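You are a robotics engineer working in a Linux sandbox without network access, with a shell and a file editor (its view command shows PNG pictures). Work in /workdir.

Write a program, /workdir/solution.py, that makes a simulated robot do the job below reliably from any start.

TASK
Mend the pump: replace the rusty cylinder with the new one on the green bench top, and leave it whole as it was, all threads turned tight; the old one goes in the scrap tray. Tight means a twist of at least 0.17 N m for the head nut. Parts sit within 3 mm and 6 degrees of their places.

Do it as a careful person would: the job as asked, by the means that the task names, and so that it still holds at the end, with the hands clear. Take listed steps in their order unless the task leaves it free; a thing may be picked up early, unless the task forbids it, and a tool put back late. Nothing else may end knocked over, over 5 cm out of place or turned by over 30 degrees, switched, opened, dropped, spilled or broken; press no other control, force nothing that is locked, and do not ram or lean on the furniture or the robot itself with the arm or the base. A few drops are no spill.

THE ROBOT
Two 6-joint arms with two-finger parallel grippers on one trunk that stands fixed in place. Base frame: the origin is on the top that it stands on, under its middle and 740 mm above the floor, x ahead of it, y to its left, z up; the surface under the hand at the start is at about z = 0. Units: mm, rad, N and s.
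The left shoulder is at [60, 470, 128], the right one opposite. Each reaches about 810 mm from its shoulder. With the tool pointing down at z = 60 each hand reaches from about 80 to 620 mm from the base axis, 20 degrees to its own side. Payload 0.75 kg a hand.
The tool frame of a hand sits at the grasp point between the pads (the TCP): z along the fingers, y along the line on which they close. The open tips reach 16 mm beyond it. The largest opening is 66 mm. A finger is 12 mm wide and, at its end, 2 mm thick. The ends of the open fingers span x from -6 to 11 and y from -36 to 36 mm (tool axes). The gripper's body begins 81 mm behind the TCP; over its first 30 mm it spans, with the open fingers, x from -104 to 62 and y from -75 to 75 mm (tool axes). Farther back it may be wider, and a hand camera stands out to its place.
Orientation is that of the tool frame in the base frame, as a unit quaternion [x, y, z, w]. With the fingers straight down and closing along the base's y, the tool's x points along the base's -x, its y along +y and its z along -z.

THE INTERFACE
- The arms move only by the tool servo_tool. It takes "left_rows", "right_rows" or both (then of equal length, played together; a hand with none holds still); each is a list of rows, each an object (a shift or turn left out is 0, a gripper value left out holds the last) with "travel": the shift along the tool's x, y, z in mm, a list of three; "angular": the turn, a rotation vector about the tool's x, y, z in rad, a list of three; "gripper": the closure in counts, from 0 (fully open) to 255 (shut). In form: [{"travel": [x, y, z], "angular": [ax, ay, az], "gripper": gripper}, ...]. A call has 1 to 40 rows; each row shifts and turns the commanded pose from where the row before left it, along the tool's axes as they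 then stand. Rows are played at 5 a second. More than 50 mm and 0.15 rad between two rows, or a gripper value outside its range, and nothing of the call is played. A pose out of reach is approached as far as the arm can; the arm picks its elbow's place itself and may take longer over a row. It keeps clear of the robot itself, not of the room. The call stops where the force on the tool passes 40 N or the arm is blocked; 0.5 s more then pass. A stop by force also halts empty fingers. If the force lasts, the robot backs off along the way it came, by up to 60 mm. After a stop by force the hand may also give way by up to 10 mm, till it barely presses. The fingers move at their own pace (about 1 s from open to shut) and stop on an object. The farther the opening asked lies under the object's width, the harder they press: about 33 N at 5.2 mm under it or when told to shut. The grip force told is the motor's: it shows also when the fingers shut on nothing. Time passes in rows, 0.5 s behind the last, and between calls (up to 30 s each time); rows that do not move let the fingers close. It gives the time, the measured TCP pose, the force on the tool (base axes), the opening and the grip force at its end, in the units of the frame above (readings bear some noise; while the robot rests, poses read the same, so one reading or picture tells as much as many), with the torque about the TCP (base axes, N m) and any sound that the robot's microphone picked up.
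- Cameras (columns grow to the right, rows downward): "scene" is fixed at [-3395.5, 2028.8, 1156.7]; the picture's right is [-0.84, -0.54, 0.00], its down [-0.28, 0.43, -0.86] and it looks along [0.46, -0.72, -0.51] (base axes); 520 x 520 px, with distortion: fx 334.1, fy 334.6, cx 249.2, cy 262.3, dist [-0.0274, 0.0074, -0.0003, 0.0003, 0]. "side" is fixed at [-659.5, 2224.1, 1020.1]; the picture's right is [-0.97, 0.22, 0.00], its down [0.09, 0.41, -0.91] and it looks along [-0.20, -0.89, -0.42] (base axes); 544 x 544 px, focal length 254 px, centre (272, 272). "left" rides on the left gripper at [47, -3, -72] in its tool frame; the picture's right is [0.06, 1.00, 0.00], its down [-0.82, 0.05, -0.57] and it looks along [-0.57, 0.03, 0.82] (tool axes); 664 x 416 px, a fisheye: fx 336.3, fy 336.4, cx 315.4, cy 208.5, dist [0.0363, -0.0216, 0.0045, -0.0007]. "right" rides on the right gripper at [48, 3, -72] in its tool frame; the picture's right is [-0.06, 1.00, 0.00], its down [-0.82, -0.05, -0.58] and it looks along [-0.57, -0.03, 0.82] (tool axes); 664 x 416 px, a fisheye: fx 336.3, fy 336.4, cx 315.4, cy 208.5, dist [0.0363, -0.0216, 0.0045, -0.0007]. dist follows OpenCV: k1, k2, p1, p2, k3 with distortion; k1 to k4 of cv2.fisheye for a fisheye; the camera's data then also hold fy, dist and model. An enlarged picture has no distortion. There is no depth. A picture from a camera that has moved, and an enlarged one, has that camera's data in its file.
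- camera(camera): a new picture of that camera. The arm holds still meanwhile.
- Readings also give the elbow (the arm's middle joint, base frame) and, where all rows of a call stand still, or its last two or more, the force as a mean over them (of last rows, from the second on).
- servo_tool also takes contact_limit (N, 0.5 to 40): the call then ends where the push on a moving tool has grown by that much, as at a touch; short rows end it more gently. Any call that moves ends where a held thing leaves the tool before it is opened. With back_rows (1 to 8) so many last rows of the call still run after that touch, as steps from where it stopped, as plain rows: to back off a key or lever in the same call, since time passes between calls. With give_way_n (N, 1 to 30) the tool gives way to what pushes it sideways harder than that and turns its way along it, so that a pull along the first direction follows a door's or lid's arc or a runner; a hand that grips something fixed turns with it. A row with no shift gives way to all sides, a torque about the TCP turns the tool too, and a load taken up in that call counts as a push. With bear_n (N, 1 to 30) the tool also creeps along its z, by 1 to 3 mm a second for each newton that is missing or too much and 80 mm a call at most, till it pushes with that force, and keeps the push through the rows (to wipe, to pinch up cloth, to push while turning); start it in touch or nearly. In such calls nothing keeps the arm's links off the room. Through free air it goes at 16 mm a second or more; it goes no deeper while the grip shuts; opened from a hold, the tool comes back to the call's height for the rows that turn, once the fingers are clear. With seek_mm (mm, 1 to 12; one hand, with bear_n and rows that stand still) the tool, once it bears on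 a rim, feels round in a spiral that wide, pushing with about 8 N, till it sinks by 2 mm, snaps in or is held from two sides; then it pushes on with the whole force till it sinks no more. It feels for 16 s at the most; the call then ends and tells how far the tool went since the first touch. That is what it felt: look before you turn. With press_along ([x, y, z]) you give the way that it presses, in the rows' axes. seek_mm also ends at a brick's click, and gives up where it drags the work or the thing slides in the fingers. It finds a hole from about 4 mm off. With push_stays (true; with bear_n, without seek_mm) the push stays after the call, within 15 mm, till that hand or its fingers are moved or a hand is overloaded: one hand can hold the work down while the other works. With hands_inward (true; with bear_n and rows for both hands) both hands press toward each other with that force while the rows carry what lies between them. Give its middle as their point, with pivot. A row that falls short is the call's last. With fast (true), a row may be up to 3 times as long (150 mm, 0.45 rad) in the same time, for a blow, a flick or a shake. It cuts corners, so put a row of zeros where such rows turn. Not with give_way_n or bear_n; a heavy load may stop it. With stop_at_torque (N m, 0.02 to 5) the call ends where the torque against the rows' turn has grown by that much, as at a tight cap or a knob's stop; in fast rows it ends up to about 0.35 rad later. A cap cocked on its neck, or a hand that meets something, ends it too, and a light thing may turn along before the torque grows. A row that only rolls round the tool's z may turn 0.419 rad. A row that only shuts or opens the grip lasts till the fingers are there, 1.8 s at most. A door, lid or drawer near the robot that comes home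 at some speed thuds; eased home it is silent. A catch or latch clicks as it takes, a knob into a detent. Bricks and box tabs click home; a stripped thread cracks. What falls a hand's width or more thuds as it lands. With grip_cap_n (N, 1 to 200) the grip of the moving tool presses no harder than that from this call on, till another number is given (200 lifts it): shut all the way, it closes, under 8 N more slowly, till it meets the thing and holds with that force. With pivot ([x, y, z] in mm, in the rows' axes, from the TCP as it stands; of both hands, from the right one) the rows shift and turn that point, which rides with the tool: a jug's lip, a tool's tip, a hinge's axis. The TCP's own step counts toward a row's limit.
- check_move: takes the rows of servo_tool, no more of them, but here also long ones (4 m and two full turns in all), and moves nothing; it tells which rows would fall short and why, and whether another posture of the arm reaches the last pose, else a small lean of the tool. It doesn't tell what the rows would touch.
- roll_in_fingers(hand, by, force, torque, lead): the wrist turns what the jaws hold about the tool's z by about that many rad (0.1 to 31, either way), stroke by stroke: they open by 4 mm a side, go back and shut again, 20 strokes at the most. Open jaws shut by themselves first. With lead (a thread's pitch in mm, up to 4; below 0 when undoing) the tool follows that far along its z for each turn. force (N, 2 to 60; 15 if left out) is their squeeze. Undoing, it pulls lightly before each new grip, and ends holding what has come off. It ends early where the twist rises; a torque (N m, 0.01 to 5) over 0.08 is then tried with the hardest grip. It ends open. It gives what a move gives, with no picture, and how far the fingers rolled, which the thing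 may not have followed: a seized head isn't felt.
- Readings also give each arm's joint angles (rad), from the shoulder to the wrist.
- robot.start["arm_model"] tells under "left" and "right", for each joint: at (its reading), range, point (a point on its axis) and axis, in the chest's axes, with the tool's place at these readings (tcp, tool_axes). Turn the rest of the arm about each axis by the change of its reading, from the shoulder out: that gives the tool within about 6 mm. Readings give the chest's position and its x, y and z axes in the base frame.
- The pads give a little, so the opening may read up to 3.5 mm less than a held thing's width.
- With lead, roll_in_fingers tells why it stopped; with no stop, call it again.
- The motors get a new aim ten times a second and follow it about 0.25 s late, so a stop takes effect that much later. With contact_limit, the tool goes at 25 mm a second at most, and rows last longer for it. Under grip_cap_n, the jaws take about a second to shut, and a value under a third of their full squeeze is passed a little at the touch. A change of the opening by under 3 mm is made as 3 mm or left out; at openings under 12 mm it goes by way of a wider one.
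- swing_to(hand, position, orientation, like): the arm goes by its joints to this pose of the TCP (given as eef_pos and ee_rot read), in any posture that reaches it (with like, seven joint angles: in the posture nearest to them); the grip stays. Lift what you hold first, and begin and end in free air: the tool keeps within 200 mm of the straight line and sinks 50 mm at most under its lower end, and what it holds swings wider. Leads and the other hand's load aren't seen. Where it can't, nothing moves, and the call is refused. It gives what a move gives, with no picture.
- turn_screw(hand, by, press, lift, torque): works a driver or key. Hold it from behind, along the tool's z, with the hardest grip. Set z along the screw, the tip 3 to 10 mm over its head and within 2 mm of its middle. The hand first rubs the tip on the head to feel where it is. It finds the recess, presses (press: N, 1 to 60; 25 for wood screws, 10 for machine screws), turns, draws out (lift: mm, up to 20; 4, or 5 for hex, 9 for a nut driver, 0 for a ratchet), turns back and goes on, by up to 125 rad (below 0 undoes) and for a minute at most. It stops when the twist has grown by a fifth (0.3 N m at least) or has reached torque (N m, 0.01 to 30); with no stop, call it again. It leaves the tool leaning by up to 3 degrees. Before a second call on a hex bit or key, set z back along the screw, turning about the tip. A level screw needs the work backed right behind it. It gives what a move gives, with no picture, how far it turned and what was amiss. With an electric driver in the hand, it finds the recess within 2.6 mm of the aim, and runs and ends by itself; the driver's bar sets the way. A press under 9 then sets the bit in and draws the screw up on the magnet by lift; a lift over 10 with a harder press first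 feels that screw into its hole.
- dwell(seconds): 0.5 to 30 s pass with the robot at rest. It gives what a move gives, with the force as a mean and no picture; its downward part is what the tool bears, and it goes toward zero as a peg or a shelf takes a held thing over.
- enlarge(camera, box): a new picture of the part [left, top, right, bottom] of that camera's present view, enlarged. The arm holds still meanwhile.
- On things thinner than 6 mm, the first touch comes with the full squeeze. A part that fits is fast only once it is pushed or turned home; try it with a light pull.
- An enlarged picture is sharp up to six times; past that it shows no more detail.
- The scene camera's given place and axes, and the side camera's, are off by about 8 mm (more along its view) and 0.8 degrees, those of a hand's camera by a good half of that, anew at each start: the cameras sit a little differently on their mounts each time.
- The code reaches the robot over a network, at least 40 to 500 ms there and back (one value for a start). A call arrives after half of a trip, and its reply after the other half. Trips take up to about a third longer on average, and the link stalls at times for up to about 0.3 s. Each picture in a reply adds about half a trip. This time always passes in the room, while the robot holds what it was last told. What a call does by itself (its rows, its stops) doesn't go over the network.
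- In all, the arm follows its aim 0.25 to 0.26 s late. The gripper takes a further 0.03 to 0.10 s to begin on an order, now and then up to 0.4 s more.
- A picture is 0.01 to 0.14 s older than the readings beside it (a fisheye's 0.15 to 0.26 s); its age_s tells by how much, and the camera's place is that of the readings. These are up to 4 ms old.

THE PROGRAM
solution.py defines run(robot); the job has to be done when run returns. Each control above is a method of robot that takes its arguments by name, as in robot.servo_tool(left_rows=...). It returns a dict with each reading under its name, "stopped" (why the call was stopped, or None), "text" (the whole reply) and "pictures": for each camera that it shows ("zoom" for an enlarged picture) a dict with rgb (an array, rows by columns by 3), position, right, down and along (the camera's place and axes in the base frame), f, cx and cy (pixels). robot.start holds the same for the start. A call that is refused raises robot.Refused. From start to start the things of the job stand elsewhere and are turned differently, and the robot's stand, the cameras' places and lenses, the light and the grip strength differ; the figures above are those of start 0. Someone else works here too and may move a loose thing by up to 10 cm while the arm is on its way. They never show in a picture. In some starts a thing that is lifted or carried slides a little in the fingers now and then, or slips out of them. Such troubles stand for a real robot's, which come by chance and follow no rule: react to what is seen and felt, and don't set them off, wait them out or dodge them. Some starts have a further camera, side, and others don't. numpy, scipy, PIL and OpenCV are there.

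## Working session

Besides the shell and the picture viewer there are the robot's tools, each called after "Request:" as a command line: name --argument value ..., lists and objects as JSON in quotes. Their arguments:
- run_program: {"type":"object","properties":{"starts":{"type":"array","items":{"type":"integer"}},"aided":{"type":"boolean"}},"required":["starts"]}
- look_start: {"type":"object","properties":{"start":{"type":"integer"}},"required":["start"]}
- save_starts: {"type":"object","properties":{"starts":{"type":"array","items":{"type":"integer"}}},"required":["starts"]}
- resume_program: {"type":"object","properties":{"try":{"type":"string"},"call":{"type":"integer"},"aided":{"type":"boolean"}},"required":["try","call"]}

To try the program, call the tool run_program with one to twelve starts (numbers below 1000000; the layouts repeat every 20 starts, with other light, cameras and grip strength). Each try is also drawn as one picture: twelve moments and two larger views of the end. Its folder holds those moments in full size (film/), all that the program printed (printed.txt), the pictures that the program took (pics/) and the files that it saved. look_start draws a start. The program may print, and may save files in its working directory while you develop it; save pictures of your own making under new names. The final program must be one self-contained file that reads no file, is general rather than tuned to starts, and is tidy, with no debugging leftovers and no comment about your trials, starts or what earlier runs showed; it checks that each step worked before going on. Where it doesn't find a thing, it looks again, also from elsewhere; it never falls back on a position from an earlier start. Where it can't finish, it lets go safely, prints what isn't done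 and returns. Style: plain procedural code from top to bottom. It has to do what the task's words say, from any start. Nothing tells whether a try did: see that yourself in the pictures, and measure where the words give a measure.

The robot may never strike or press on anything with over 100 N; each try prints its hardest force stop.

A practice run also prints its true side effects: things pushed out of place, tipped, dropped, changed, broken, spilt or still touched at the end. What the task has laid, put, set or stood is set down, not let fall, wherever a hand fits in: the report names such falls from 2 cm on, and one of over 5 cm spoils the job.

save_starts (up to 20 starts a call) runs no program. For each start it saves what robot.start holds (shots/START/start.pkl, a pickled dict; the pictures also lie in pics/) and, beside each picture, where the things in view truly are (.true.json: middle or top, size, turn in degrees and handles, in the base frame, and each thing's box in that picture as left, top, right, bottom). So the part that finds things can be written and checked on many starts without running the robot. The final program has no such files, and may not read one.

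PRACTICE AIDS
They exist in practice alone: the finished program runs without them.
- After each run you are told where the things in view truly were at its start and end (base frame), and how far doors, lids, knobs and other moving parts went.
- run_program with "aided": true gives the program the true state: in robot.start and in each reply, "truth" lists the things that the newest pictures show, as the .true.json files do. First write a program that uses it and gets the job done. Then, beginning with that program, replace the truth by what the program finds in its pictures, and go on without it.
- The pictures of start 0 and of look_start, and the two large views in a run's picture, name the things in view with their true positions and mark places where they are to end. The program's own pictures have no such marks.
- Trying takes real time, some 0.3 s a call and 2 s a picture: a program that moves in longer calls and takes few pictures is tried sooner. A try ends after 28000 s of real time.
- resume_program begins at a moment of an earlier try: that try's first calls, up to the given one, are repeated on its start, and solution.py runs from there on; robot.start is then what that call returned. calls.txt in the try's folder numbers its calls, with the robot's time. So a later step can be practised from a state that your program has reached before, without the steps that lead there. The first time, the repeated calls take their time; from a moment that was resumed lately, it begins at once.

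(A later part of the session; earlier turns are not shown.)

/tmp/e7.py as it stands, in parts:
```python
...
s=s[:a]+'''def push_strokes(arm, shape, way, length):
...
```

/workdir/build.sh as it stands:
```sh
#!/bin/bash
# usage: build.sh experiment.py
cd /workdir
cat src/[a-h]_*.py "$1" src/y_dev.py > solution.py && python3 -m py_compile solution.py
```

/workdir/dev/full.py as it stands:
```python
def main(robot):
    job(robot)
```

Request:
run_program --starts '[700,701,702,703,704,705,706,707,708,709,710,711]'

```text
start 700: the program ran to its end; ended at 1385 s after 658 calls; force stops 0; side effects: none; picture: runs/086_start700/film.png
truly, at the start (base frame, mm): cylinder middle [357.0, 84.0, 25.0], turned -99.0 degrees; valve plate middle [175.0, 75.0, 154.0], turned -90.0 degrees; head gasket middle [175.0, 75.0, 160.0], turned -90.0 degrees; head cover middle [175.0, 75.0, 176.0], turned -90.0 degrees; cylinder middle [175.0, -115.0, 125.0], turned -90.0 degrees; valve plate middle [175.0, -115.0, 154.0], turned -90.0 degrees; head gasket middle [175.0, -115.0, 160.0], turned -90.0 degrees; head cover middle [175.0, -115.0, 175.0], turned -90.0 degrees; copper pipe middle [175.0, -20.0, 203.0], turned -90.0 degrees; head nut middle [136.0, 75.0, 194.0], turned -90.0 degrees; head nut middle [214.0, 75.0, 194.0], turned -90.0 degrees; head nut middle [136.0, -115.0, 194.0], turned -90.0 degrees; head nut middle [214.0, -115.0, 194.0], turned -90.0 degrees; rusty cylinder middle [175.0, 75.0, 125.0], turned -90.0 degrees; pump scrap top [317.0, 217.0, 4.0], turned -122.0 degrees; scrap tray middle [317.0, 217.0, 13.0], turned -122.0 degrees
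truly, at the end (base frame, mm): cylinder middle [175.0, 75.0, 125.0], turned -54.0 degrees; valve plate middle [175.0, 75.0, 154.0], turned -90.0 degrees; head gasket middle [174.0, 75.0, 160.0], turned -90.0 degrees; head cover middle [174.0, 76.0, 175.0], turned -90.0 degrees; cylinder middle [175.0, -115.0, 125.0], turned -90.0 degrees; valve plate middle [175.0, -115.0, 154.0], turned -90.0 degrees; head gasket middle [175.0, -115.0, 160.0], turned -90.0 degrees; head cover middle [175.0, -115.0, 175.0], turned -90.0 degrees; copper pipe middle [174.0, -19.0, 203.0], turned -90.0 degrees; head nut middle [136.0, 75.0, 194.0], turned -2.0 degrees; head nut middle [214.0, 75.0, 194.0], turned -14.0 degrees; head nut middle [136.0, -115.0, 194.0], turned -90.0 degrees; head nut middle [214.0, -115.0, 194.0], turned -90.0 degrees; rusty cylinder middle [317.0, 218.0, 29.0], turned -90.0 degrees; pump scrap top [317.0, 217.0, 4.0], turned -122.0 degrees; leaflet middle [387.0, -242.0, 133.0], turned -88.0 degrees
Setback: the gasket slipped out of the fingers.
The pump is mended.

start 701: the program ran to its end; ended at 1116 s after 548 calls; force stops 0; side effects: none; picture: runs/086_start701/film.png
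truly, at the start (base frame, mm): cylinder middle [179.0, -219.0, 25.0], turned 48.0 degrees; valve plate middle [125.0, 125.0, 154.0], turned -90.0 degrees; head gasket middle [125.0, 125.0, 160.0], turned -90.0 degrees; head cover middle [125.0, 125.0, 176.0], turned -90.0 degrees; cylinder middle [125.0, -65.0, 125.0], turned -90.0 degrees; valve plate middle [125.0, -65.0, 154.0], turned -90.0 degrees; head gasket middle [125.0, -65.0, 160.0], turned -90.0 degrees; head cover middle [125.0, -65.0, 175.0], turned -90.0 degrees; copper pipe middle [125.0, 30.0, 203.0], turned -90.0 degrees; head nut middle [164.0, 125.0, 194.0], turned -90.0 degrees; head nut middle [164.0, -65.0, 194.0], turned -90.0 degrees; rusty cylinder middle [125.0, 125.0, 125.0], turned -90.0 degrees; pump scrap top [213.0, 317.0, 4.0], turned -95.0 degrees; leaflet middle [339.0, -265.0, 133.0], turned -90.0 degrees; scrap tray middle [213.0, 317.0, 13.0], turned -95.0 degrees
truly, at the end (base frame, mm): cylinder middle [125.0, 124.0, 125.0], turned 37.0 degrees; valve plate middle [126.0, 124.0, 154.0], turned -90.0 degrees; head gasket middle [126.0, 126.0, 160.0], turned -90.0 degrees; head cover middle [126.0, 126.0, 175.0], turned -90.0 degrees; cylinder middle [125.0, -65.0, 125.0], turned -90.0 degrees; valve plate middle [125.0, -65.0, 154.0], turned -90.0 degrees; head gasket middle [125.0, -65.0, 160.0], turned -90.0 degrees; head cover middle [125.0, -65.0, 175.0], turned -90.0 degrees; copper pipe middle [125.0, 30.0, 203.0], turned -90.0 degrees; head nut middle [86.0, 125.0, 194.0], turned -24.0 degrees; head nut middle [164.0, 125.0, 194.0], turned 33.0 degrees; head nut middle [86.0, -65.0, 194.0], turned -90.0 degrees; head nut middle [164.0, -65.0, 194.0], turned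 -90.0 degrees; rusty cylinder middle [212.0, 316.0, 29.0], turned -90.0 degrees; pump scrap top [213.0, 317.0, 4.0], turned -95.0 degrees; leaflet middle [339.0, -265.0, 133.0], turned -90.0 degrees
The pump is mended.

start 702: the program ran to its end; ended at 1192 s after 565 calls; force stops 0; side effects: none; picture: runs/086_start702/film.png
truly, at the start (base frame, mm): cylinder middle [114.0, -326.0, 25.0], turned -97.0 degrees; valve plate middle [175.0, 25.0, 154.0], turned -90.0 degrees; head gasket middle [175.0, 25.0, 160.0], turned -90.0 degrees; head cover middle [175.0, 25.0, 176.0], turned -90.0 degrees; cylinder middle [175.0, -165.0, 125.0], turned -90.0 degrees; valve plate middle [175.0, -165.0, 154.0], turned -90.0 degrees; head gasket middle [175.0, -165.0, 160.0], turned -90.0 degrees; head cover middle [175.0, -165.0, 175.0], turned -90.0 degrees; copper pipe middle [175.0, -70.0, 203.0], turned -90.0 degrees; head nut middle [214.0, 25.0, 194.0], turned -90.0 degrees; head nut middle [136.0, -165.0, 194.0], turned -90.0 degrees; head nut middle [214.0, -165.0, 194.0], turned -90.0 degrees; rusty cylinder middle [175.0, 25.0, 125.0], turned -90.0 degrees; pump scrap top [139.0, 223.0, 4.0], turned -111.0 degrees; leaflet middle [369.0, -326.0, 133.0], turned -96.0 degrees; chip shield middle [200.0, 640.0, 29.0], turned 0.0 degrees
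truly, at the end (base frame, mm): cylinder middle [175.0, 24.0, 125.0], turned 173.0 degrees; valve plate middle [175.0, 25.0, 154.0], turned -90.0 degrees; head gasket middle [175.0, 24.0, 160.0], turned -90.0 degrees; head cover middle [175.0, 24.0, 175.0], turned -90.0 degrees; cylinder middle [175.0, -165.0, 125.0], turned -90.0 degrees; valve plate middle [175.0, -165.0, 154.0], turned -90.0 degrees; head gasket middle [175.0, -165.0, 160.0], turned -90.0 degrees; head cover middle [175.0, -165.0, 175.0], turned -90.0 degrees; copper pipe middle [175.0, -71.0, 203.0], turned -90.0 degrees; head nut middle [136.0, 25.0, 194.0], turned -22.0 degrees; head nut middle [214.0, 25.0, 194.0], turned 106.0 degrees; head nut middle [136.0, -165.0, 194.0], turned -90.0 degrees; head nut middle [214.0, -165.0, 194.0], turned -90.0 degrees; rusty cylinder middle [138.0, 223.0, 29.0], turned -90.0 degrees; pump scrap top [139.0, 223.0, 4.0], turned -111.0 degrees; leaflet middle [369.0, -326.0, 133.0], turned -96.0 degrees
The pump is mended.

start 703: the program ran to its end; ended at 1143 s after 558 calls; force stops 0; side effects: none; picture: runs/086_start703/film.png
truly, at the start (base frame, mm): cylinder middle [187.0, -297.0, 25.0], turned -50.0 degrees; valve plate middle [125.0, 75.0, 154.0], turned -90.0 degrees; head gasket middle [125.0, 75.0, 160.0], turned -90.0 degrees; head cover middle [125.0, 75.0, 176.0], turned -90.0 degrees; cylinder middle [125.0, -115.0, 125.0], turned -90.0 degrees; valve plate middle [125.0, -115.0, 154.0], turned -90.0 degrees; head gasket middle [125.0, -115.0, 160.0], turned -90.0 degrees; head cover middle [125.0, -115.0, 175.0], turned -90.0 degrees; copper pipe middle [125.0, -20.0, 203.0], turned -90.0 degrees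; head nut middle [164.0, -115.0, 194.0], turned -90.0 degrees; rusty cylinder middle [125.0, 75.0, 125.0], turned -90.0 degrees; pump scrap top [46.0, 237.0, 4.0], turned -54.0 degrees; leaflet middle [343.0, -218.0, 133.0], turned -91.0 degrees; chip shield middle [150.0, 690.0, 29.0], turned 0.0 degrees; collet block middle [150.0, 740.0, 9.0], turned -90.0 degrees
truly, at the end (base frame, mm): cylinder middle [125.0, 75.0, 125.0], turned -1.0 degrees; valve plate middle [125.0, 75.0, 154.0], turned -90.0 degrees; head gasket middle [125.0, 75.0, 160.0], turned -90.0 degrees; head cover middle [124.0, 75.0, 175.0], turned -90.0 degrees; cylinder middle [125.0, -115.0, 125.0], turned -90.0 degrees; valve plate middle [125.0, -115.0, 154.0], turned -90.0 degrees; head gasket middle [125.0, -115.0, 160.0], turned -90.0 degrees; head cover middle [125.0, -115.0, 175.0], turned -90.0 degrees; copper pipe middle [125.0, -20.0, 203.0], turned -90.0 degrees; head nut middle [86.0, 75.0, 194.0], turned 38.0 degrees; head nut middle [164.0, 75.0, 194.0], turned -5.0 degrees; head nut middle [86.0, -115.0, 194.0], turned -90.0 degrees; head nut middle [164.0, -115.0, 194.0], turned -90.0 degrees; rusty cylinder middle [46.0, 235.0, 29.0], turned -45.0 degrees; pump scrap top [46.0, 237.0, 4.0], turned -54.0 degrees; leaflet middle [343.0, -218.0, 133.0], turned -91.0 degrees
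The pump is mended.

start 704: the program ran to its end; ended at 1199 s after 579 calls; force stops 0; side effects: none; picture: runs/086_start704/film.png
truly, at the start (base frame, mm): cylinder middle [164.0, -298.0, 25.0], turned 40.0 degrees; valve plate middle [125.0, 75.0, 154.0], turned -90.0 degrees; head gasket middle [125.0, 75.0, 160.0], turned -90.0 degrees; head cover middle [125.0, 75.0, 176.0], turned -90.0 degrees; cylinder middle [125.0, -115.0, 125.0], turned -90.0 degrees; valve plate middle [125.0, -115.0, 154.0], turned -90.0 degrees; head gasket middle [125.0, -115.0, 160.0], turned -90.0 degrees; head cover middle [125.0, -115.0, 175.0], turned -90.0 degrees; copper pipe middle [125.0, -20.0, 203.0], turned -90.0 degrees; head nut middle [86.0, 75.0, 194.0], turned -90.0 degrees; head nut middle [164.0, 75.0, 194.0], turned -90.0 degrees; head nut middle [86.0, -115.0, 194.0], turned -90.0 degrees; head nut middle [164.0, -115.0, 194.0], turned -90.0 degrees; rusty cylinder middle [125.0, 75.0, 125.0], turned -90.0 degrees; pump scrap top [111.0, 282.0, 4.0], turned -121.0 degrees; leaflet middle [322.0, -326.0, 133.0], turned -91.0 degrees
truly, at the end (base frame, mm): cylinder middle [125.0, 75.0, 125.0], turned 119.0 degrees; valve plate middle [126.0, 74.0, 154.0], turned -90.0 degrees; head gasket middle [125.0, 76.0, 160.0], turned -90.0 degrees; head cover middle [125.0, 76.0, 175.0], turned -90.0 degrees; cylinder middle [125.0, -115.0, 125.0], turned -90.0 degrees; valve plate middle [125.0, -115.0, 154.0], turned -90.0 degrees; head gasket middle [125.0, -115.0, 160.0], turned -90.0 degrees; head cover middle [125.0, -115.0, 175.0], turned -90.0 degrees; copper pipe middle [125.0, -19.0, 203.0], turned -90.0 degrees;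 head nut middle [86.0, 75.0, 194.0], turned 36.0 degrees; head nut middle [164.0, 75.0, 194.0], turned 46.0 degrees; head nut middle [86.0, -115.0, 194.0], turned -90.0 degrees; head nut middle [164.0, -115.0, 194.0], turned -90.0 degrees; rusty cylinder middle [111.0, 282.0, 29.0], turned -90.0 degrees; pump scrap top [111.0, 282.0, 4.0], turned -121.0 degrees; leaflet middle [322.0, -326.0, 133.0], turned -91.0 degrees
The pump is mended.

start 705: the program ran to its end; ended at 1060 s after 537 calls; force stops 0; side effects: none; picture: runs/086_start705/film.png
truly, at the start (base frame, mm): cylinder middle [91.0, -277.0, 25.0], turned 2.0 degrees; valve plate middle [125.0, 125.0, 154.0], turned -90.0 degrees; head gasket middle [125.0, 125.0, 160.0], turned -90.0 degrees; head cover middle [125.0, 125.0, 176.0], turned -90.0 degrees; cylinder middle [125.0, -65.0, 125.0], turned -90.0 degrees; valve plate middle [125.0, -65.0, 154.0], turned -90.0 degrees; head gasket middle [125.0, -65.0, 160.0], turned -90.0 degrees; head cover middle [125.0, -65.0, 175.0], turned -90.0 degrees; copper pipe middle [125.0, 30.0, 203.0], turned -90.0 degrees; head nut middle [164.0, 125.0, 194.0], turned -90.0 degrees; head nut middle [164.0, -65.0, 194.0], turned -90.0 degrees; rusty cylinder middle [125.0, 125.0, 125.0], turned -90.0 degrees; pump scrap top [273.0, 291.0, 4.0], turned -56.0 degrees; scrap tray middle [273.0, 291.0, 13.0], turned -56.0 degrees; leaflet middle [316.0, -221.0, 133.0], turned -86.0 degrees
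truly, at the end (base frame, mm): cylinder middle [125.0, 125.0, 125.0], turned 65.0 degrees; valve plate middle [125.0, 125.0, 154.0], turned -90.0 degrees; head gasket middle [125.0, 124.0, 160.0], turned -90.0 degrees; head cover middle [125.0, 124.0, 175.0], turned -90.0 degrees; cylinder middle [125.0, -65.0, 125.0], turned -90.0 degrees; valve plate middle [125.0, -65.0, 154.0], turned -90.0 degrees; head gasket middle [125.0, -65.0, 160.0], turned -90.0 degrees; head cover middle [125.0, -65.0, 175.0], turned -90.0 degrees; copper pipe middle [124.0, 30.0, 203.0], turned -90.0 degrees; head nut middle [86.0, 125.0, 194.0], turned 73.0 degrees; head nut middle [164.0, 125.0, 194.0], turned -2.0 degrees; head nut middle [86.0, -65.0, 194.0], turned -90.0 degrees; head nut middle [164.0, -65.0, 194.0], turned -90.0 degrees; rusty cylinder middle [272.0, 290.0, 29.0], turned -90.0 degrees; pump scrap top [273.0, 291.0, 4.0], turned -56.0 degrees; leaflet middle [316.0, -221.0, 133.0], turned -86.0 degrees
The pump is mended.

start 706: the program ran to its end; ended at 1063 s after 543 calls; force stops 0; side effects: none; picture: runs/086_start706/film.png
truly, at the start (base frame, mm): cylinder middle [211.0, -227.0, 25.0], turned 131.0 degrees; head cover middle [175.0, 125.0, 176.0], turned -90.0 degrees; cylinder middle [175.0, -65.0, 125.0], turned -90.0 degrees; valve plate middle [175.0, -65.0, 154.0], turned -90.0 degrees; head gasket middle [175.0, -65.0, 160.0], turned -90.0 degrees; head cover middle [175.0, -65.0, 175.0], turned -90.0 degrees; copper pipe middle [175.0, 30.0, 203.0], turned -90.0 degrees; head nut middle [136.0, 125.0, 194.0], turned -90.0 degrees; head nut middle [214.0, 125.0, 194.0], turned -90.0 degrees; head nut middle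 [136.0, -65.0, 194.0], turned -90.0 degrees; head nut middle [214.0, -65.0, 194.0], turned -90.0 degrees; rusty cylinder middle [175.0, 125.0, 125.0], turned -90.0 degrees; pump scrap top [355.0, 140.0, 4.0], turned 113.0 degrees; leaflet middle [370.0, -303.0, 133.0], turned -92.0 degrees; scrap tray middle [355.0, 140.0, 13.0], turned 113.0 degrees
truly, at the end (base frame, mm): cylinder middle [175.0, 125.0, 125.0], turned 136.0 degrees; valve plate middle [176.0, 125.0, 154.0], turned -90.0 degrees; head gasket middle [175.0, 125.0, 160.0], turned -90.0 degrees; head cover middle [175.0, 125.0, 175.0], turned -90.0 degrees; cylinder middle [175.0, -65.0, 125.0], turned -90.0 degrees; valve plate middle [175.0, -65.0, 154.0], turned -90.0 degrees; head gasket middle [175.0, -65.0, 160.0], turned -90.0 degrees; head cover middle [175.0, -65.0, 175.0], turned -90.0 degrees; copper pipe middle [175.0, 30.0, 203.0], turned -90.0 degrees; head nut middle [136.0, 125.0, 194.0], turned 36.0 degrees; head nut middle [214.0, 125.0, 194.0], turned -9.0 degrees; head nut middle [136.0, -65.0, 194.0], turned -90.0 degrees; head nut middle [214.0, -65.0, 194.0], turned -90.0 degrees; rusty cylinder middle [356.0, 141.0, 29.0], turned -60.0 degrees; pump scrap top [355.0, 140.0, 4.0], turned 113.0 degrees; leaflet middle [370.0, -303.0, 133.0], turned -92.0 degrees
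The pump is mended.

start 707: the program ran to its end; ended at 1072 s after 540 calls; force stops 0; side effects: none; picture: runs/086_start707/film.png
truly, at the start (base frame, mm): cylinder middle [120.0, -334.0, 25.0], turned -121.0 degrees; valve plate middle [125.0, 75.0, 154.0], turned -90.0 degrees; head gasket middle [125.0, 75.0, 160.0], turned -90.0 degrees; head cover middle [125.0, 75.0, 176.0], turned -90.0 degrees; cylinder middle [125.0, -115.0, 125.0], turned -90.0 degrees; valve plate middle [125.0, -115.0, 154.0], turned -90.0 degrees; head gasket middle [125.0, -115.0, 160.0], turned -90.0 degrees; head cover middle [125.0, -115.0, 175.0], turned -90.0 degrees; copper pipe middle [125.0, -20.0, 203.0], turned -90.0 degrees; head nut middle [86.0, 75.0, 194.0], turned -90.0 degrees; head nut middle [164.0, 75.0, 194.0], turned -90.0 degrees; head nut middle [86.0, -115.0, 194.0], turned -90.0 degrees; head nut middle [164.0, -115.0, 194.0], turned -90.0 degrees; rusty cylinder middle [125.0, 75.0, 125.0], turned -90.0 degrees; pump scrap top [178.0, 286.0, 4.0], turned -94.0 degrees; leaflet middle [324.0, -361.0, 133.0], turned -91.0 degrees
truly, at the end (base frame, mm): cylinder middle [125.0, 75.0, 125.0], turned -27.0 degrees; valve plate middle [126.0, 75.0, 154.0], turned -90.0 degrees; head gasket middle [126.0, 75.0, 160.0], turned -90.0 degrees; head cover middle [126.0, 75.0, 175.0], turned -90.0 degrees; cylinder middle [125.0, -115.0, 125.0], turned -90.0 degrees; valve plate middle [125.0, -115.0, 154.0], turned -90.0 degrees; head gasket middle [125.0, -115.0, 160.0], turned -90.0 degrees; head cover middle [125.0, -115.0, 175.0], turned -90.0 degrees; copper pipe middle [125.0, -20.0, 203.0], turned -90.0 degrees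; head nut middle [86.0, 75.0, 194.0], turned -60.0 degrees; head nut middle [164.0, 75.0, 194.0], turned 125.0 degrees; head nut middle [86.0, -115.0, 194.0], turned -90.0 degrees; head nut middle [164.0, -115.0, 194.0], turned -90.0 degrees; rusty cylinder middle [178.0, 285.0, 29.0], turned -90.0 degrees; pump scrap top [178.0, 286.0, 4.0], turned -94.0 degrees; leaflet middle [324.0, -361.0, 133.0], turned -91.0 degrees
The pump is mended.

start 708: the program ran to its end; ended at 1205 s after 589 calls; force stops 0; side effects: none; picture: runs/086_start708/film.png
truly, at the start (base frame, mm): cylinder middle [206.0, -213.0, 25.0], turned 109.0 degrees; valve plate middle [175.0, 125.0, 154.0], turned -90.0 degrees; head gasket middle [175.0, 125.0, 160.0], turned -90.0 degrees; head cover middle [175.0, 125.0, 176.0], turned -90.0 degrees; cylinder middle [175.0, -65.0, 125.0], turned -90.0 degrees; valve plate middle [175.0, -65.0, 154.0], turned -90.0 degrees; head gasket middle [175.0, -65.0, 160.0], turned -90.0 degrees; head cover middle [175.0, -65.0, 175.0], turned -90.0 degrees; copper pipe middle [175.0, 30.0, 203.0], turned -90.0 degrees; head nut middle [136.0, 125.0, 194.0], turned -90.0 degrees; head nut middle [214.0, 125.0, 194.0], turned -90.0 degrees; head nut middle [214.0, -65.0, 194.0], turned -90.0 degrees; rusty cylinder middle [175.0, 125.0, 125.0], turned -90.0 degrees; pump scrap top [300.0, 250.0, 4.0], turned -70.0 degrees; scrap tray middle [300.0, 250.0, 13.0], turned -70.0 degrees; leaflet middle [400.0, -229.0, 133.0], turned -90.0 degrees
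truly, at the end (base frame, mm): cylinder middle [175.0, 125.0, 125.0], turned 84.0 degrees; valve plate middle [175.0, 126.0, 154.0], turned -90.0 degrees; head gasket middle [175.0, 125.0, 160.0], turned -90.0 degrees; head cover middle [175.0, 125.0, 175.0], turned -90.0 degrees; cylinder middle [175.0, -65.0, 125.0], turned -90.0 degrees; valve plate middle [175.0, -65.0, 154.0], turned -90.0 degrees; head gasket middle [175.0, -65.0, 160.0], turned -90.0 degrees; head cover middle [175.0, -65.0, 175.0], turned -90.0 degrees; copper pipe middle [175.0, 30.0, 203.0], turned -90.0 degrees; head nut middle [136.0, 125.0, 194.0], turned -16.0 degrees; head nut middle [214.0, 125.0, 194.0], turned -165.0 degrees; head nut middle [136.0, -65.0, 194.0], turned -90.0 degrees; head nut middle [214.0, -65.0, 194.0], turned -90.0 degrees; rusty cylinder middle [300.0, 247.0, 29.0], turned -90.0 degrees; pump scrap top [300.0, 250.0, 4.0], turned -70.0 degrees; leaflet middle [400.0, -229.0, 133.0], turned -90.0 degrees
Setback: the nut is not where it was.
The pump is mended.

start 709: the program ran to its end; ended at 1147 s after 551 calls; force stops 0; side effects: none; picture: runs/086_start709/film.png
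truly, at the start (base frame, mm): cylinder middle [30.0, -242.0, 25.0], turned 57.0 degrees; valve plate middle [175.0, 125.0, 154.0], turned -90.0 degrees; head gasket middle [175.0, 125.0, 160.0], turned -90.0 degrees; head cover middle [175.0, 125.0, 176.0], turned -90.0 degrees; cylinder middle [175.0, -65.0, 125.0], turned -90.0 degrees; valve plate middle [175.0, -65.0, 154.0], turned -90.0 degrees; head gasket middle [175.0, -65.0, 160.0], turned -90.0 degrees; head cover middle [175.0, -65.0, 175.0], turned -90.0 degrees; copper pipe middle [175.0, 30.0, 203.0], turned -90.0 degrees; head nut middle [136.0, 125.0, 194.0], turned -90.0 degrees; head nut middle [214.0, 125.0, 194.0], turned -90.0 degrees; head nut middle [136.0, -65.0, 194.0], turned -90.0 degrees; head nut middle [214.0, -65.0, 194.0], turned -90.0 degrees; rusty cylinder middle [175.0, 125.0, 125.0], turned -90.0 degrees; pump scrap top [291.0, 281.0, 4.0], turned -70.0 degrees; scrap tray middle [291.0, 281.0, 13.0], turned -70.0 degrees
truly, at the end (base frame, mm): cylinder middle [175.0, 124.0, 125.0], turned 61.0 degrees; valve plate middle [175.0, 125.0, 154.0], turned -90.0 degrees; head gasket middle [175.0, 125.0, 160.0], turned -90.0 degrees; head cover middle [175.0, 125.0, 175.0], turned -90.0 degrees; cylinder middle [175.0, -65.0, 125.0], turned -90.0 degrees; valve plate middle [175.0, -65.0, 154.0], turned -90.0 degrees; head gasket middle [175.0, -65.0, 160.0], turned -90.0 degrees; head cover middle [175.0, -65.0, 175.0], turned -90.0 degrees; copper pipe middle [175.0, 30.0, 203.0], turned -90.0 degrees; head nut middle [136.0, 125.0, 194.0], turned -97.0 degrees; head nut middle [214.0, 125.0, 194.0], turned 123.0 degrees; head nut middle [136.0, -65.0, 194.0], turned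 -90.0 degrees; head nut middle [214.0, -65.0, 194.0], turned -90.0 degrees; rusty cylinder middle [291.0, 282.0, 29.0], turned -75.0 degrees; pump scrap top [292.0, 281.0, 4.0], turned -70.0 degrees; leaflet middle [377.0, -193.0, 133.0], turned -88.0 degrees
The pump is mended.

start 710: the program ran to its end; ended at 984 s after 547 calls; force stops 0; side effects: none; picture: runs/086_start710/film.png
truly, at the start (base frame, mm): cylinder middle [96.0, -288.0, 25.0], turned 46.0 degrees; valve plate middle [125.0, 75.0, 154.0], turned -90.0 degrees; head gasket middle [125.0, 75.0, 160.0], turned -90.0 degrees; head cover middle [125.0, 75.0, 176.0], turned -90.0 degrees; cylinder middle [125.0, -115.0, 125.0], turned -90.0 degrees; valve plate middle [125.0, -115.0, 154.0], turned -90.0 degrees; head gasket middle [125.0, -115.0, 160.0], turned -90.0 degrees; head cover middle [125.0, -115.0, 175.0], turned -90.0 degrees; head nut middle [164.0, -115.0, 194.0], turned -90.0 degrees; rusty cylinder middle [125.0, 75.0, 125.0], turned -90.0 degrees; pump scrap top [108.0, 280.0, 4.0], turned -118.0 degrees; leaflet middle [349.0, -303.0, 133.0], turned -90.0 degrees; chip shield middle [150.0, 690.0, 29.0], turned 0.0 degrees; scrap tray middle [108.0, 280.0, 13.0], turned -118.0 degrees
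truly, at the end (base frame, mm): cylinder middle [125.0, 75.0, 125.0], turned 125.0 degrees; valve plate middle [126.0, 74.0, 154.0], turned -90.0 degrees; head gasket middle [125.0, 75.0, 160.0], turned -90.0 degrees; head cover middle [125.0, 75.0, 175.0], turned -90.0 degrees; cylinder middle [125.0, -115.0, 125.0], turned -90.0 degrees; valve plate middle [125.0, -115.0, 154.0], turned -90.0 degrees; head gasket middle [125.0, -115.0, 160.0], turned -90.0 degrees; head cover middle [125.0, -115.0, 175.0], turned -90.0 degrees; copper pipe middle [126.0, -20.0, 203.0], turned -90.0 degrees; head nut middle [86.0, 75.0, 194.0], turned -50.0 degrees; head nut middle [164.0, 75.0, 194.0], turned 63.0 degrees; head nut middle [86.0, -115.0, 194.0], turned -90.0 degrees; head nut middle [164.0, -115.0, 194.0], turned -90.0 degrees; rusty cylinder middle [107.0, 279.0, 29.0], turned -90.0 degrees; pump scrap top [108.0, 280.0, 4.0], turned -118.0 degrees; leaflet middle [349.0, -303.0, 133.0], turned -90.0 degrees
The pump is mended.

start 711: the program ran to its end; ended at 1240 s after 591 calls; force stops 0; side effects: none; picture: runs/086_start711/film.png
truly, at the start (base frame, mm): cylinder middle [153.0, -361.0, 25.0], turned -144.0 degrees; head cover middle [125.0, 25.0, 176.0], turned -90.0 degrees; cylinder middle [125.0, -165.0, 125.0], turned -90.0 degrees; valve plate middle [125.0, -165.0, 154.0], turned -90.0 degrees; head gasket middle [125.0, -165.0, 160.0], turned -90.0 degrees; head cover middle [125.0, -165.0, 175.0], turned -90.0 degrees; copper pipe middle [125.0, -70.0, 203.0], turned -90.0 degrees; head nut middle [86.0, 25.0, 194.0], turned -90.0 degrees; head nut middle [164.0, 25.0, 194.0], turned -90.0 degrees; head nut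 middle [86.0, -165.0, 194.0], turned -90.0 degrees; head nut middle [164.0, -165.0, 194.0], turned -90.0 degrees; rusty cylinder middle [125.0, 25.0, 125.0], turned -90.0 degrees; pump scrap top [36.0, 189.0, 4.0], turned -60.0 degrees; leaflet middle [330.0, -401.0, 133.0], turned -91.0 degrees; chip shield middle [150.0, 640.0, 29.0], turned 0.0 degrees; collet block middle [150.0, 690.0, 9.0], turned -90.0 degrees
truly, at the end (base frame, mm): cylinder middle [125.0, 25.0, 125.0], turned -19.0 degrees; valve plate middle [125.0, 25.0, 154.0], turned -91.0 degrees; head gasket middle [125.0, 25.0, 160.0], turned -90.0 degrees; head cover middle [126.0, 25.0, 175.0], turned -90.0 degrees; cylinder middle [125.0, -165.0, 125.0], turned -90.0 degrees; valve plate middle [125.0, -165.0, 154.0], turned -90.0 degrees; head gasket middle [125.0, -165.0, 160.0], turned -90.0 degrees; head cover middle [125.0, -165.0, 175.0], turned -90.0 degrees; copper pipe middle [126.0, -70.0, 203.0], turned -90.0 degrees; head nut middle [86.0, 25.0, 194.0], turned -38.0 degrees; head nut middle [164.0, 25.0, 194.0], turned 95.0 degrees; head nut middle [86.0, -165.0, 194.0], turned -90.0 degrees; head nut middle [164.0, -165.0, 194.0], turned -90.0 degrees; rusty cylinder middle [36.0, 189.0, 29.0], turned -45.0 degrees; pump scrap top [36.0, 189.0, 4.0], turned -60.0 degrees; leaflet middle [330.0, -401.0, 133.0], turned -91.0 degrees
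The pump is mended.
```

```bash
cd /workdir; ls runs/086_start700 runs/086_start700/film; ls runs/086_start700/pics | tail -4; python3 - <<'E'
from PIL import Image
import glob
ims=[]
for d in sorted(glob.glob('runs/086_start7*')):
    p=sorted(glob.glob(d+'/pics/*.png'),key=lambda s:int(s.split('/')[-1].split('_')[0]))[-1]
    ims.append(Image.open(p).convert('RGB').resize((498,312)))
W=Image.new('RGB',(498*3,312*4))
for i,m in enumerate(ims): W.paste(m,(498*(i%3),312*(i//3)))
W.save('v/ends.png')
E
```

```text
runs/086_start700:
calls.txt
film
film.png
pics
printed.txt
solution.py

runs/086_start700/film:
00_0s.png
01_43s.png
02_105s.png
03_166s.png
04_239s.png
05_341s.png
06_475s.png
07_658s.png
08_860s.png
09_1063s.png
10_1245s.png
11_1385s.png
711_left.json
711_left.png
713_left.json
713_left.png
```

View /workdir/v/ends.png

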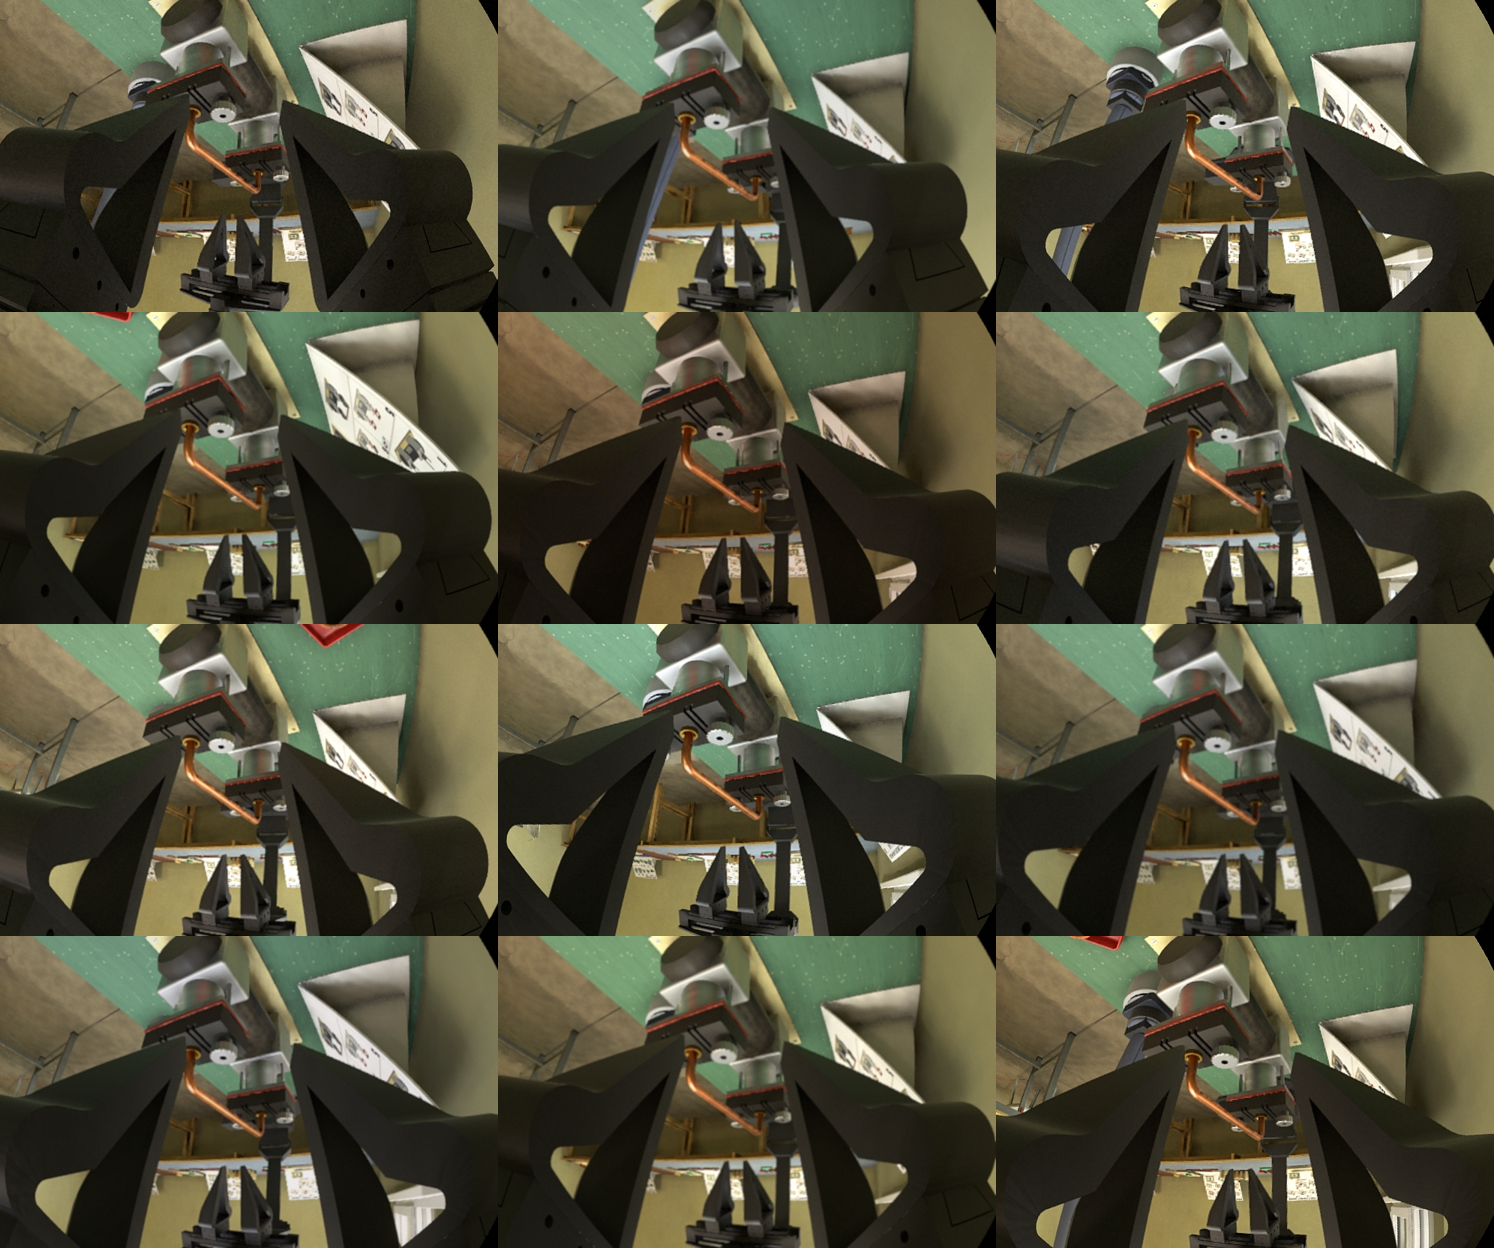

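View /workdir/runs/086_start700/film.png

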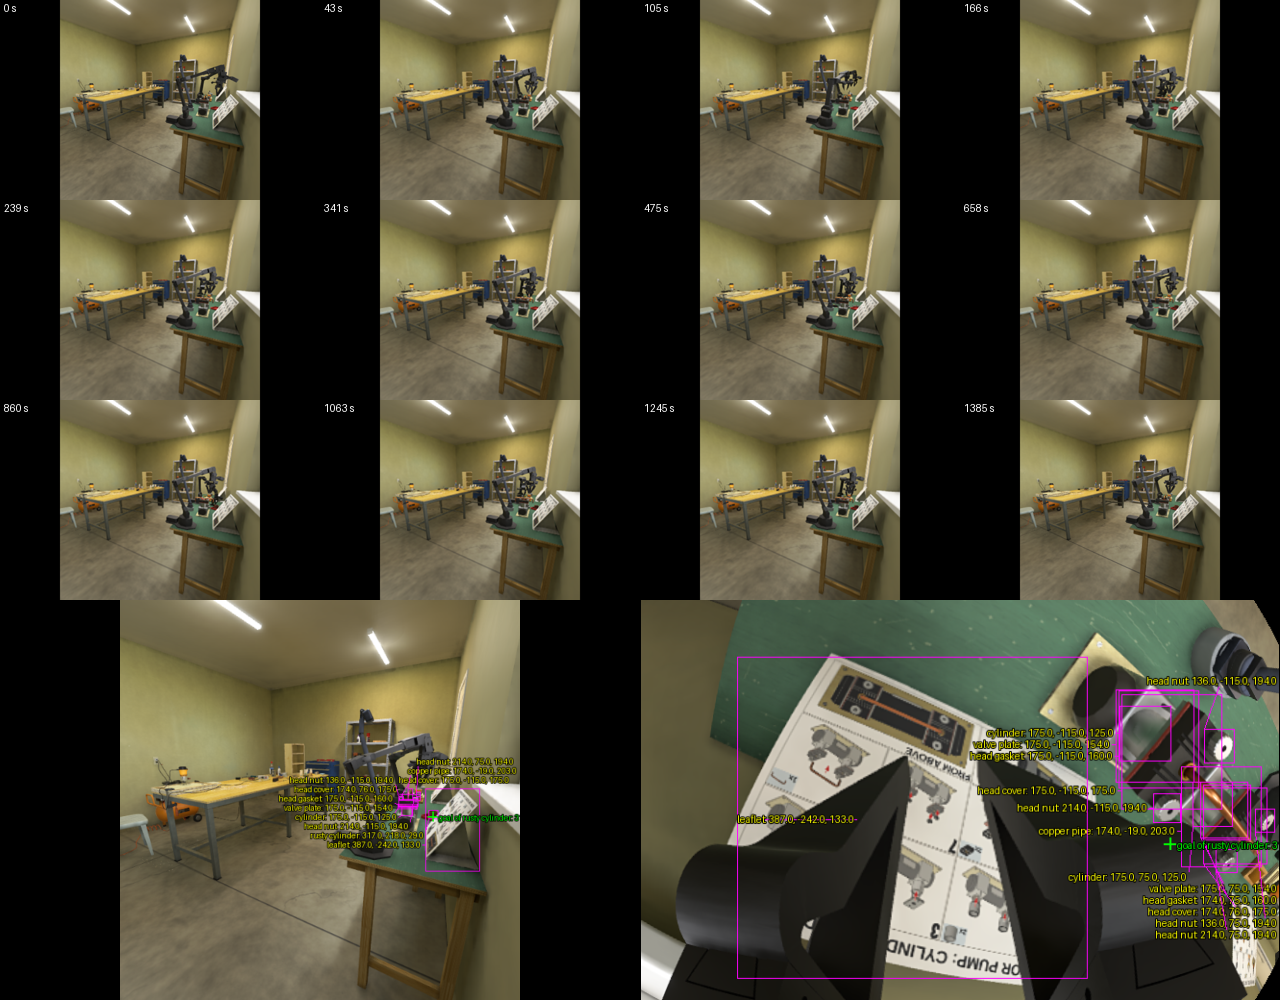

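```bash
cd /workdir; python3 - <<'E'
import glob,re,numpy as np
rows=[]
for d in sorted(glob.glob('runs/08[124]_start*')):
    t=open(d+'/dev.txt').read()
    ms=re.findall(r'tighten \[([^\]]*)\]',t)
    for m in ms:
        v=np.array(m.split(),float)
        rise=np.mean(v[-2:])-min(np.median(v[:9]),0.1)
        if rise>=0.265: rows.append((d[-3:],np.median(v[:9]),v[-1],rise,len(v)))
a=np.array([r[1:] for r in rows]); print(len(rows)); print('free',np.percentile(a[:,0],[0,50,100])); print('last',np.percentile(a[:,1],[0,50,100])); print('rise',np.percentile(a[:,2],[0,50,100]))
E
ls dev; ./build.sh dev/full.py
```

```text
68
free [0.02 0.04 0.16]
last [0.31  0.385 0.58 ]
rise [0.27  0.295 0.445]
G.pkl
c1.py
c2.py
common.py
cover.py
crop.py
cur.py
cylfit.py
drift.py
drops.py
drops2.py
dropset.py
dropview.py
dry.py
dryfix.py
e1.py
e10.py
e11.py
e2.py
e3.py
e4.py
e5.py
e6.py
e7.py
e8.py
e9.py
edge0.py
empty.py
f1.py
f2.py
f3.py
findtest.py
full.py
g1.py
g2.py
g3.py
g4.py
g5.pkl
g5.py
g6.py
gapt.py
gapt2.py
jam.py
k1.py
k2.py
leaf.py
m1.py
m2.py
maps.py
meas.py
mem.py
nutchk.py
nutcurve.py
nutfit.py
odd.py
p1.py
pocket.py
pole.py
poses.py
probe.py
r1.py
rect.py
resume.py
sb.py
standtest.py
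stress.py
sub.py
t1.py
t101.py
t213.py
t213b.py
t4.py
t45.py
t45b.py
t45c.py
t45d.py
t45e.py
t46.py
t4b.py
t88.py
t88b.py
t89.py
tcentre.py
tglare.py
thalf.py
tjam.py
tmp.py
tnut.py
traychk.py
trayview.py
tslide.py
util.py
valvetest.py
view.py
vis0.py
walls.py
```

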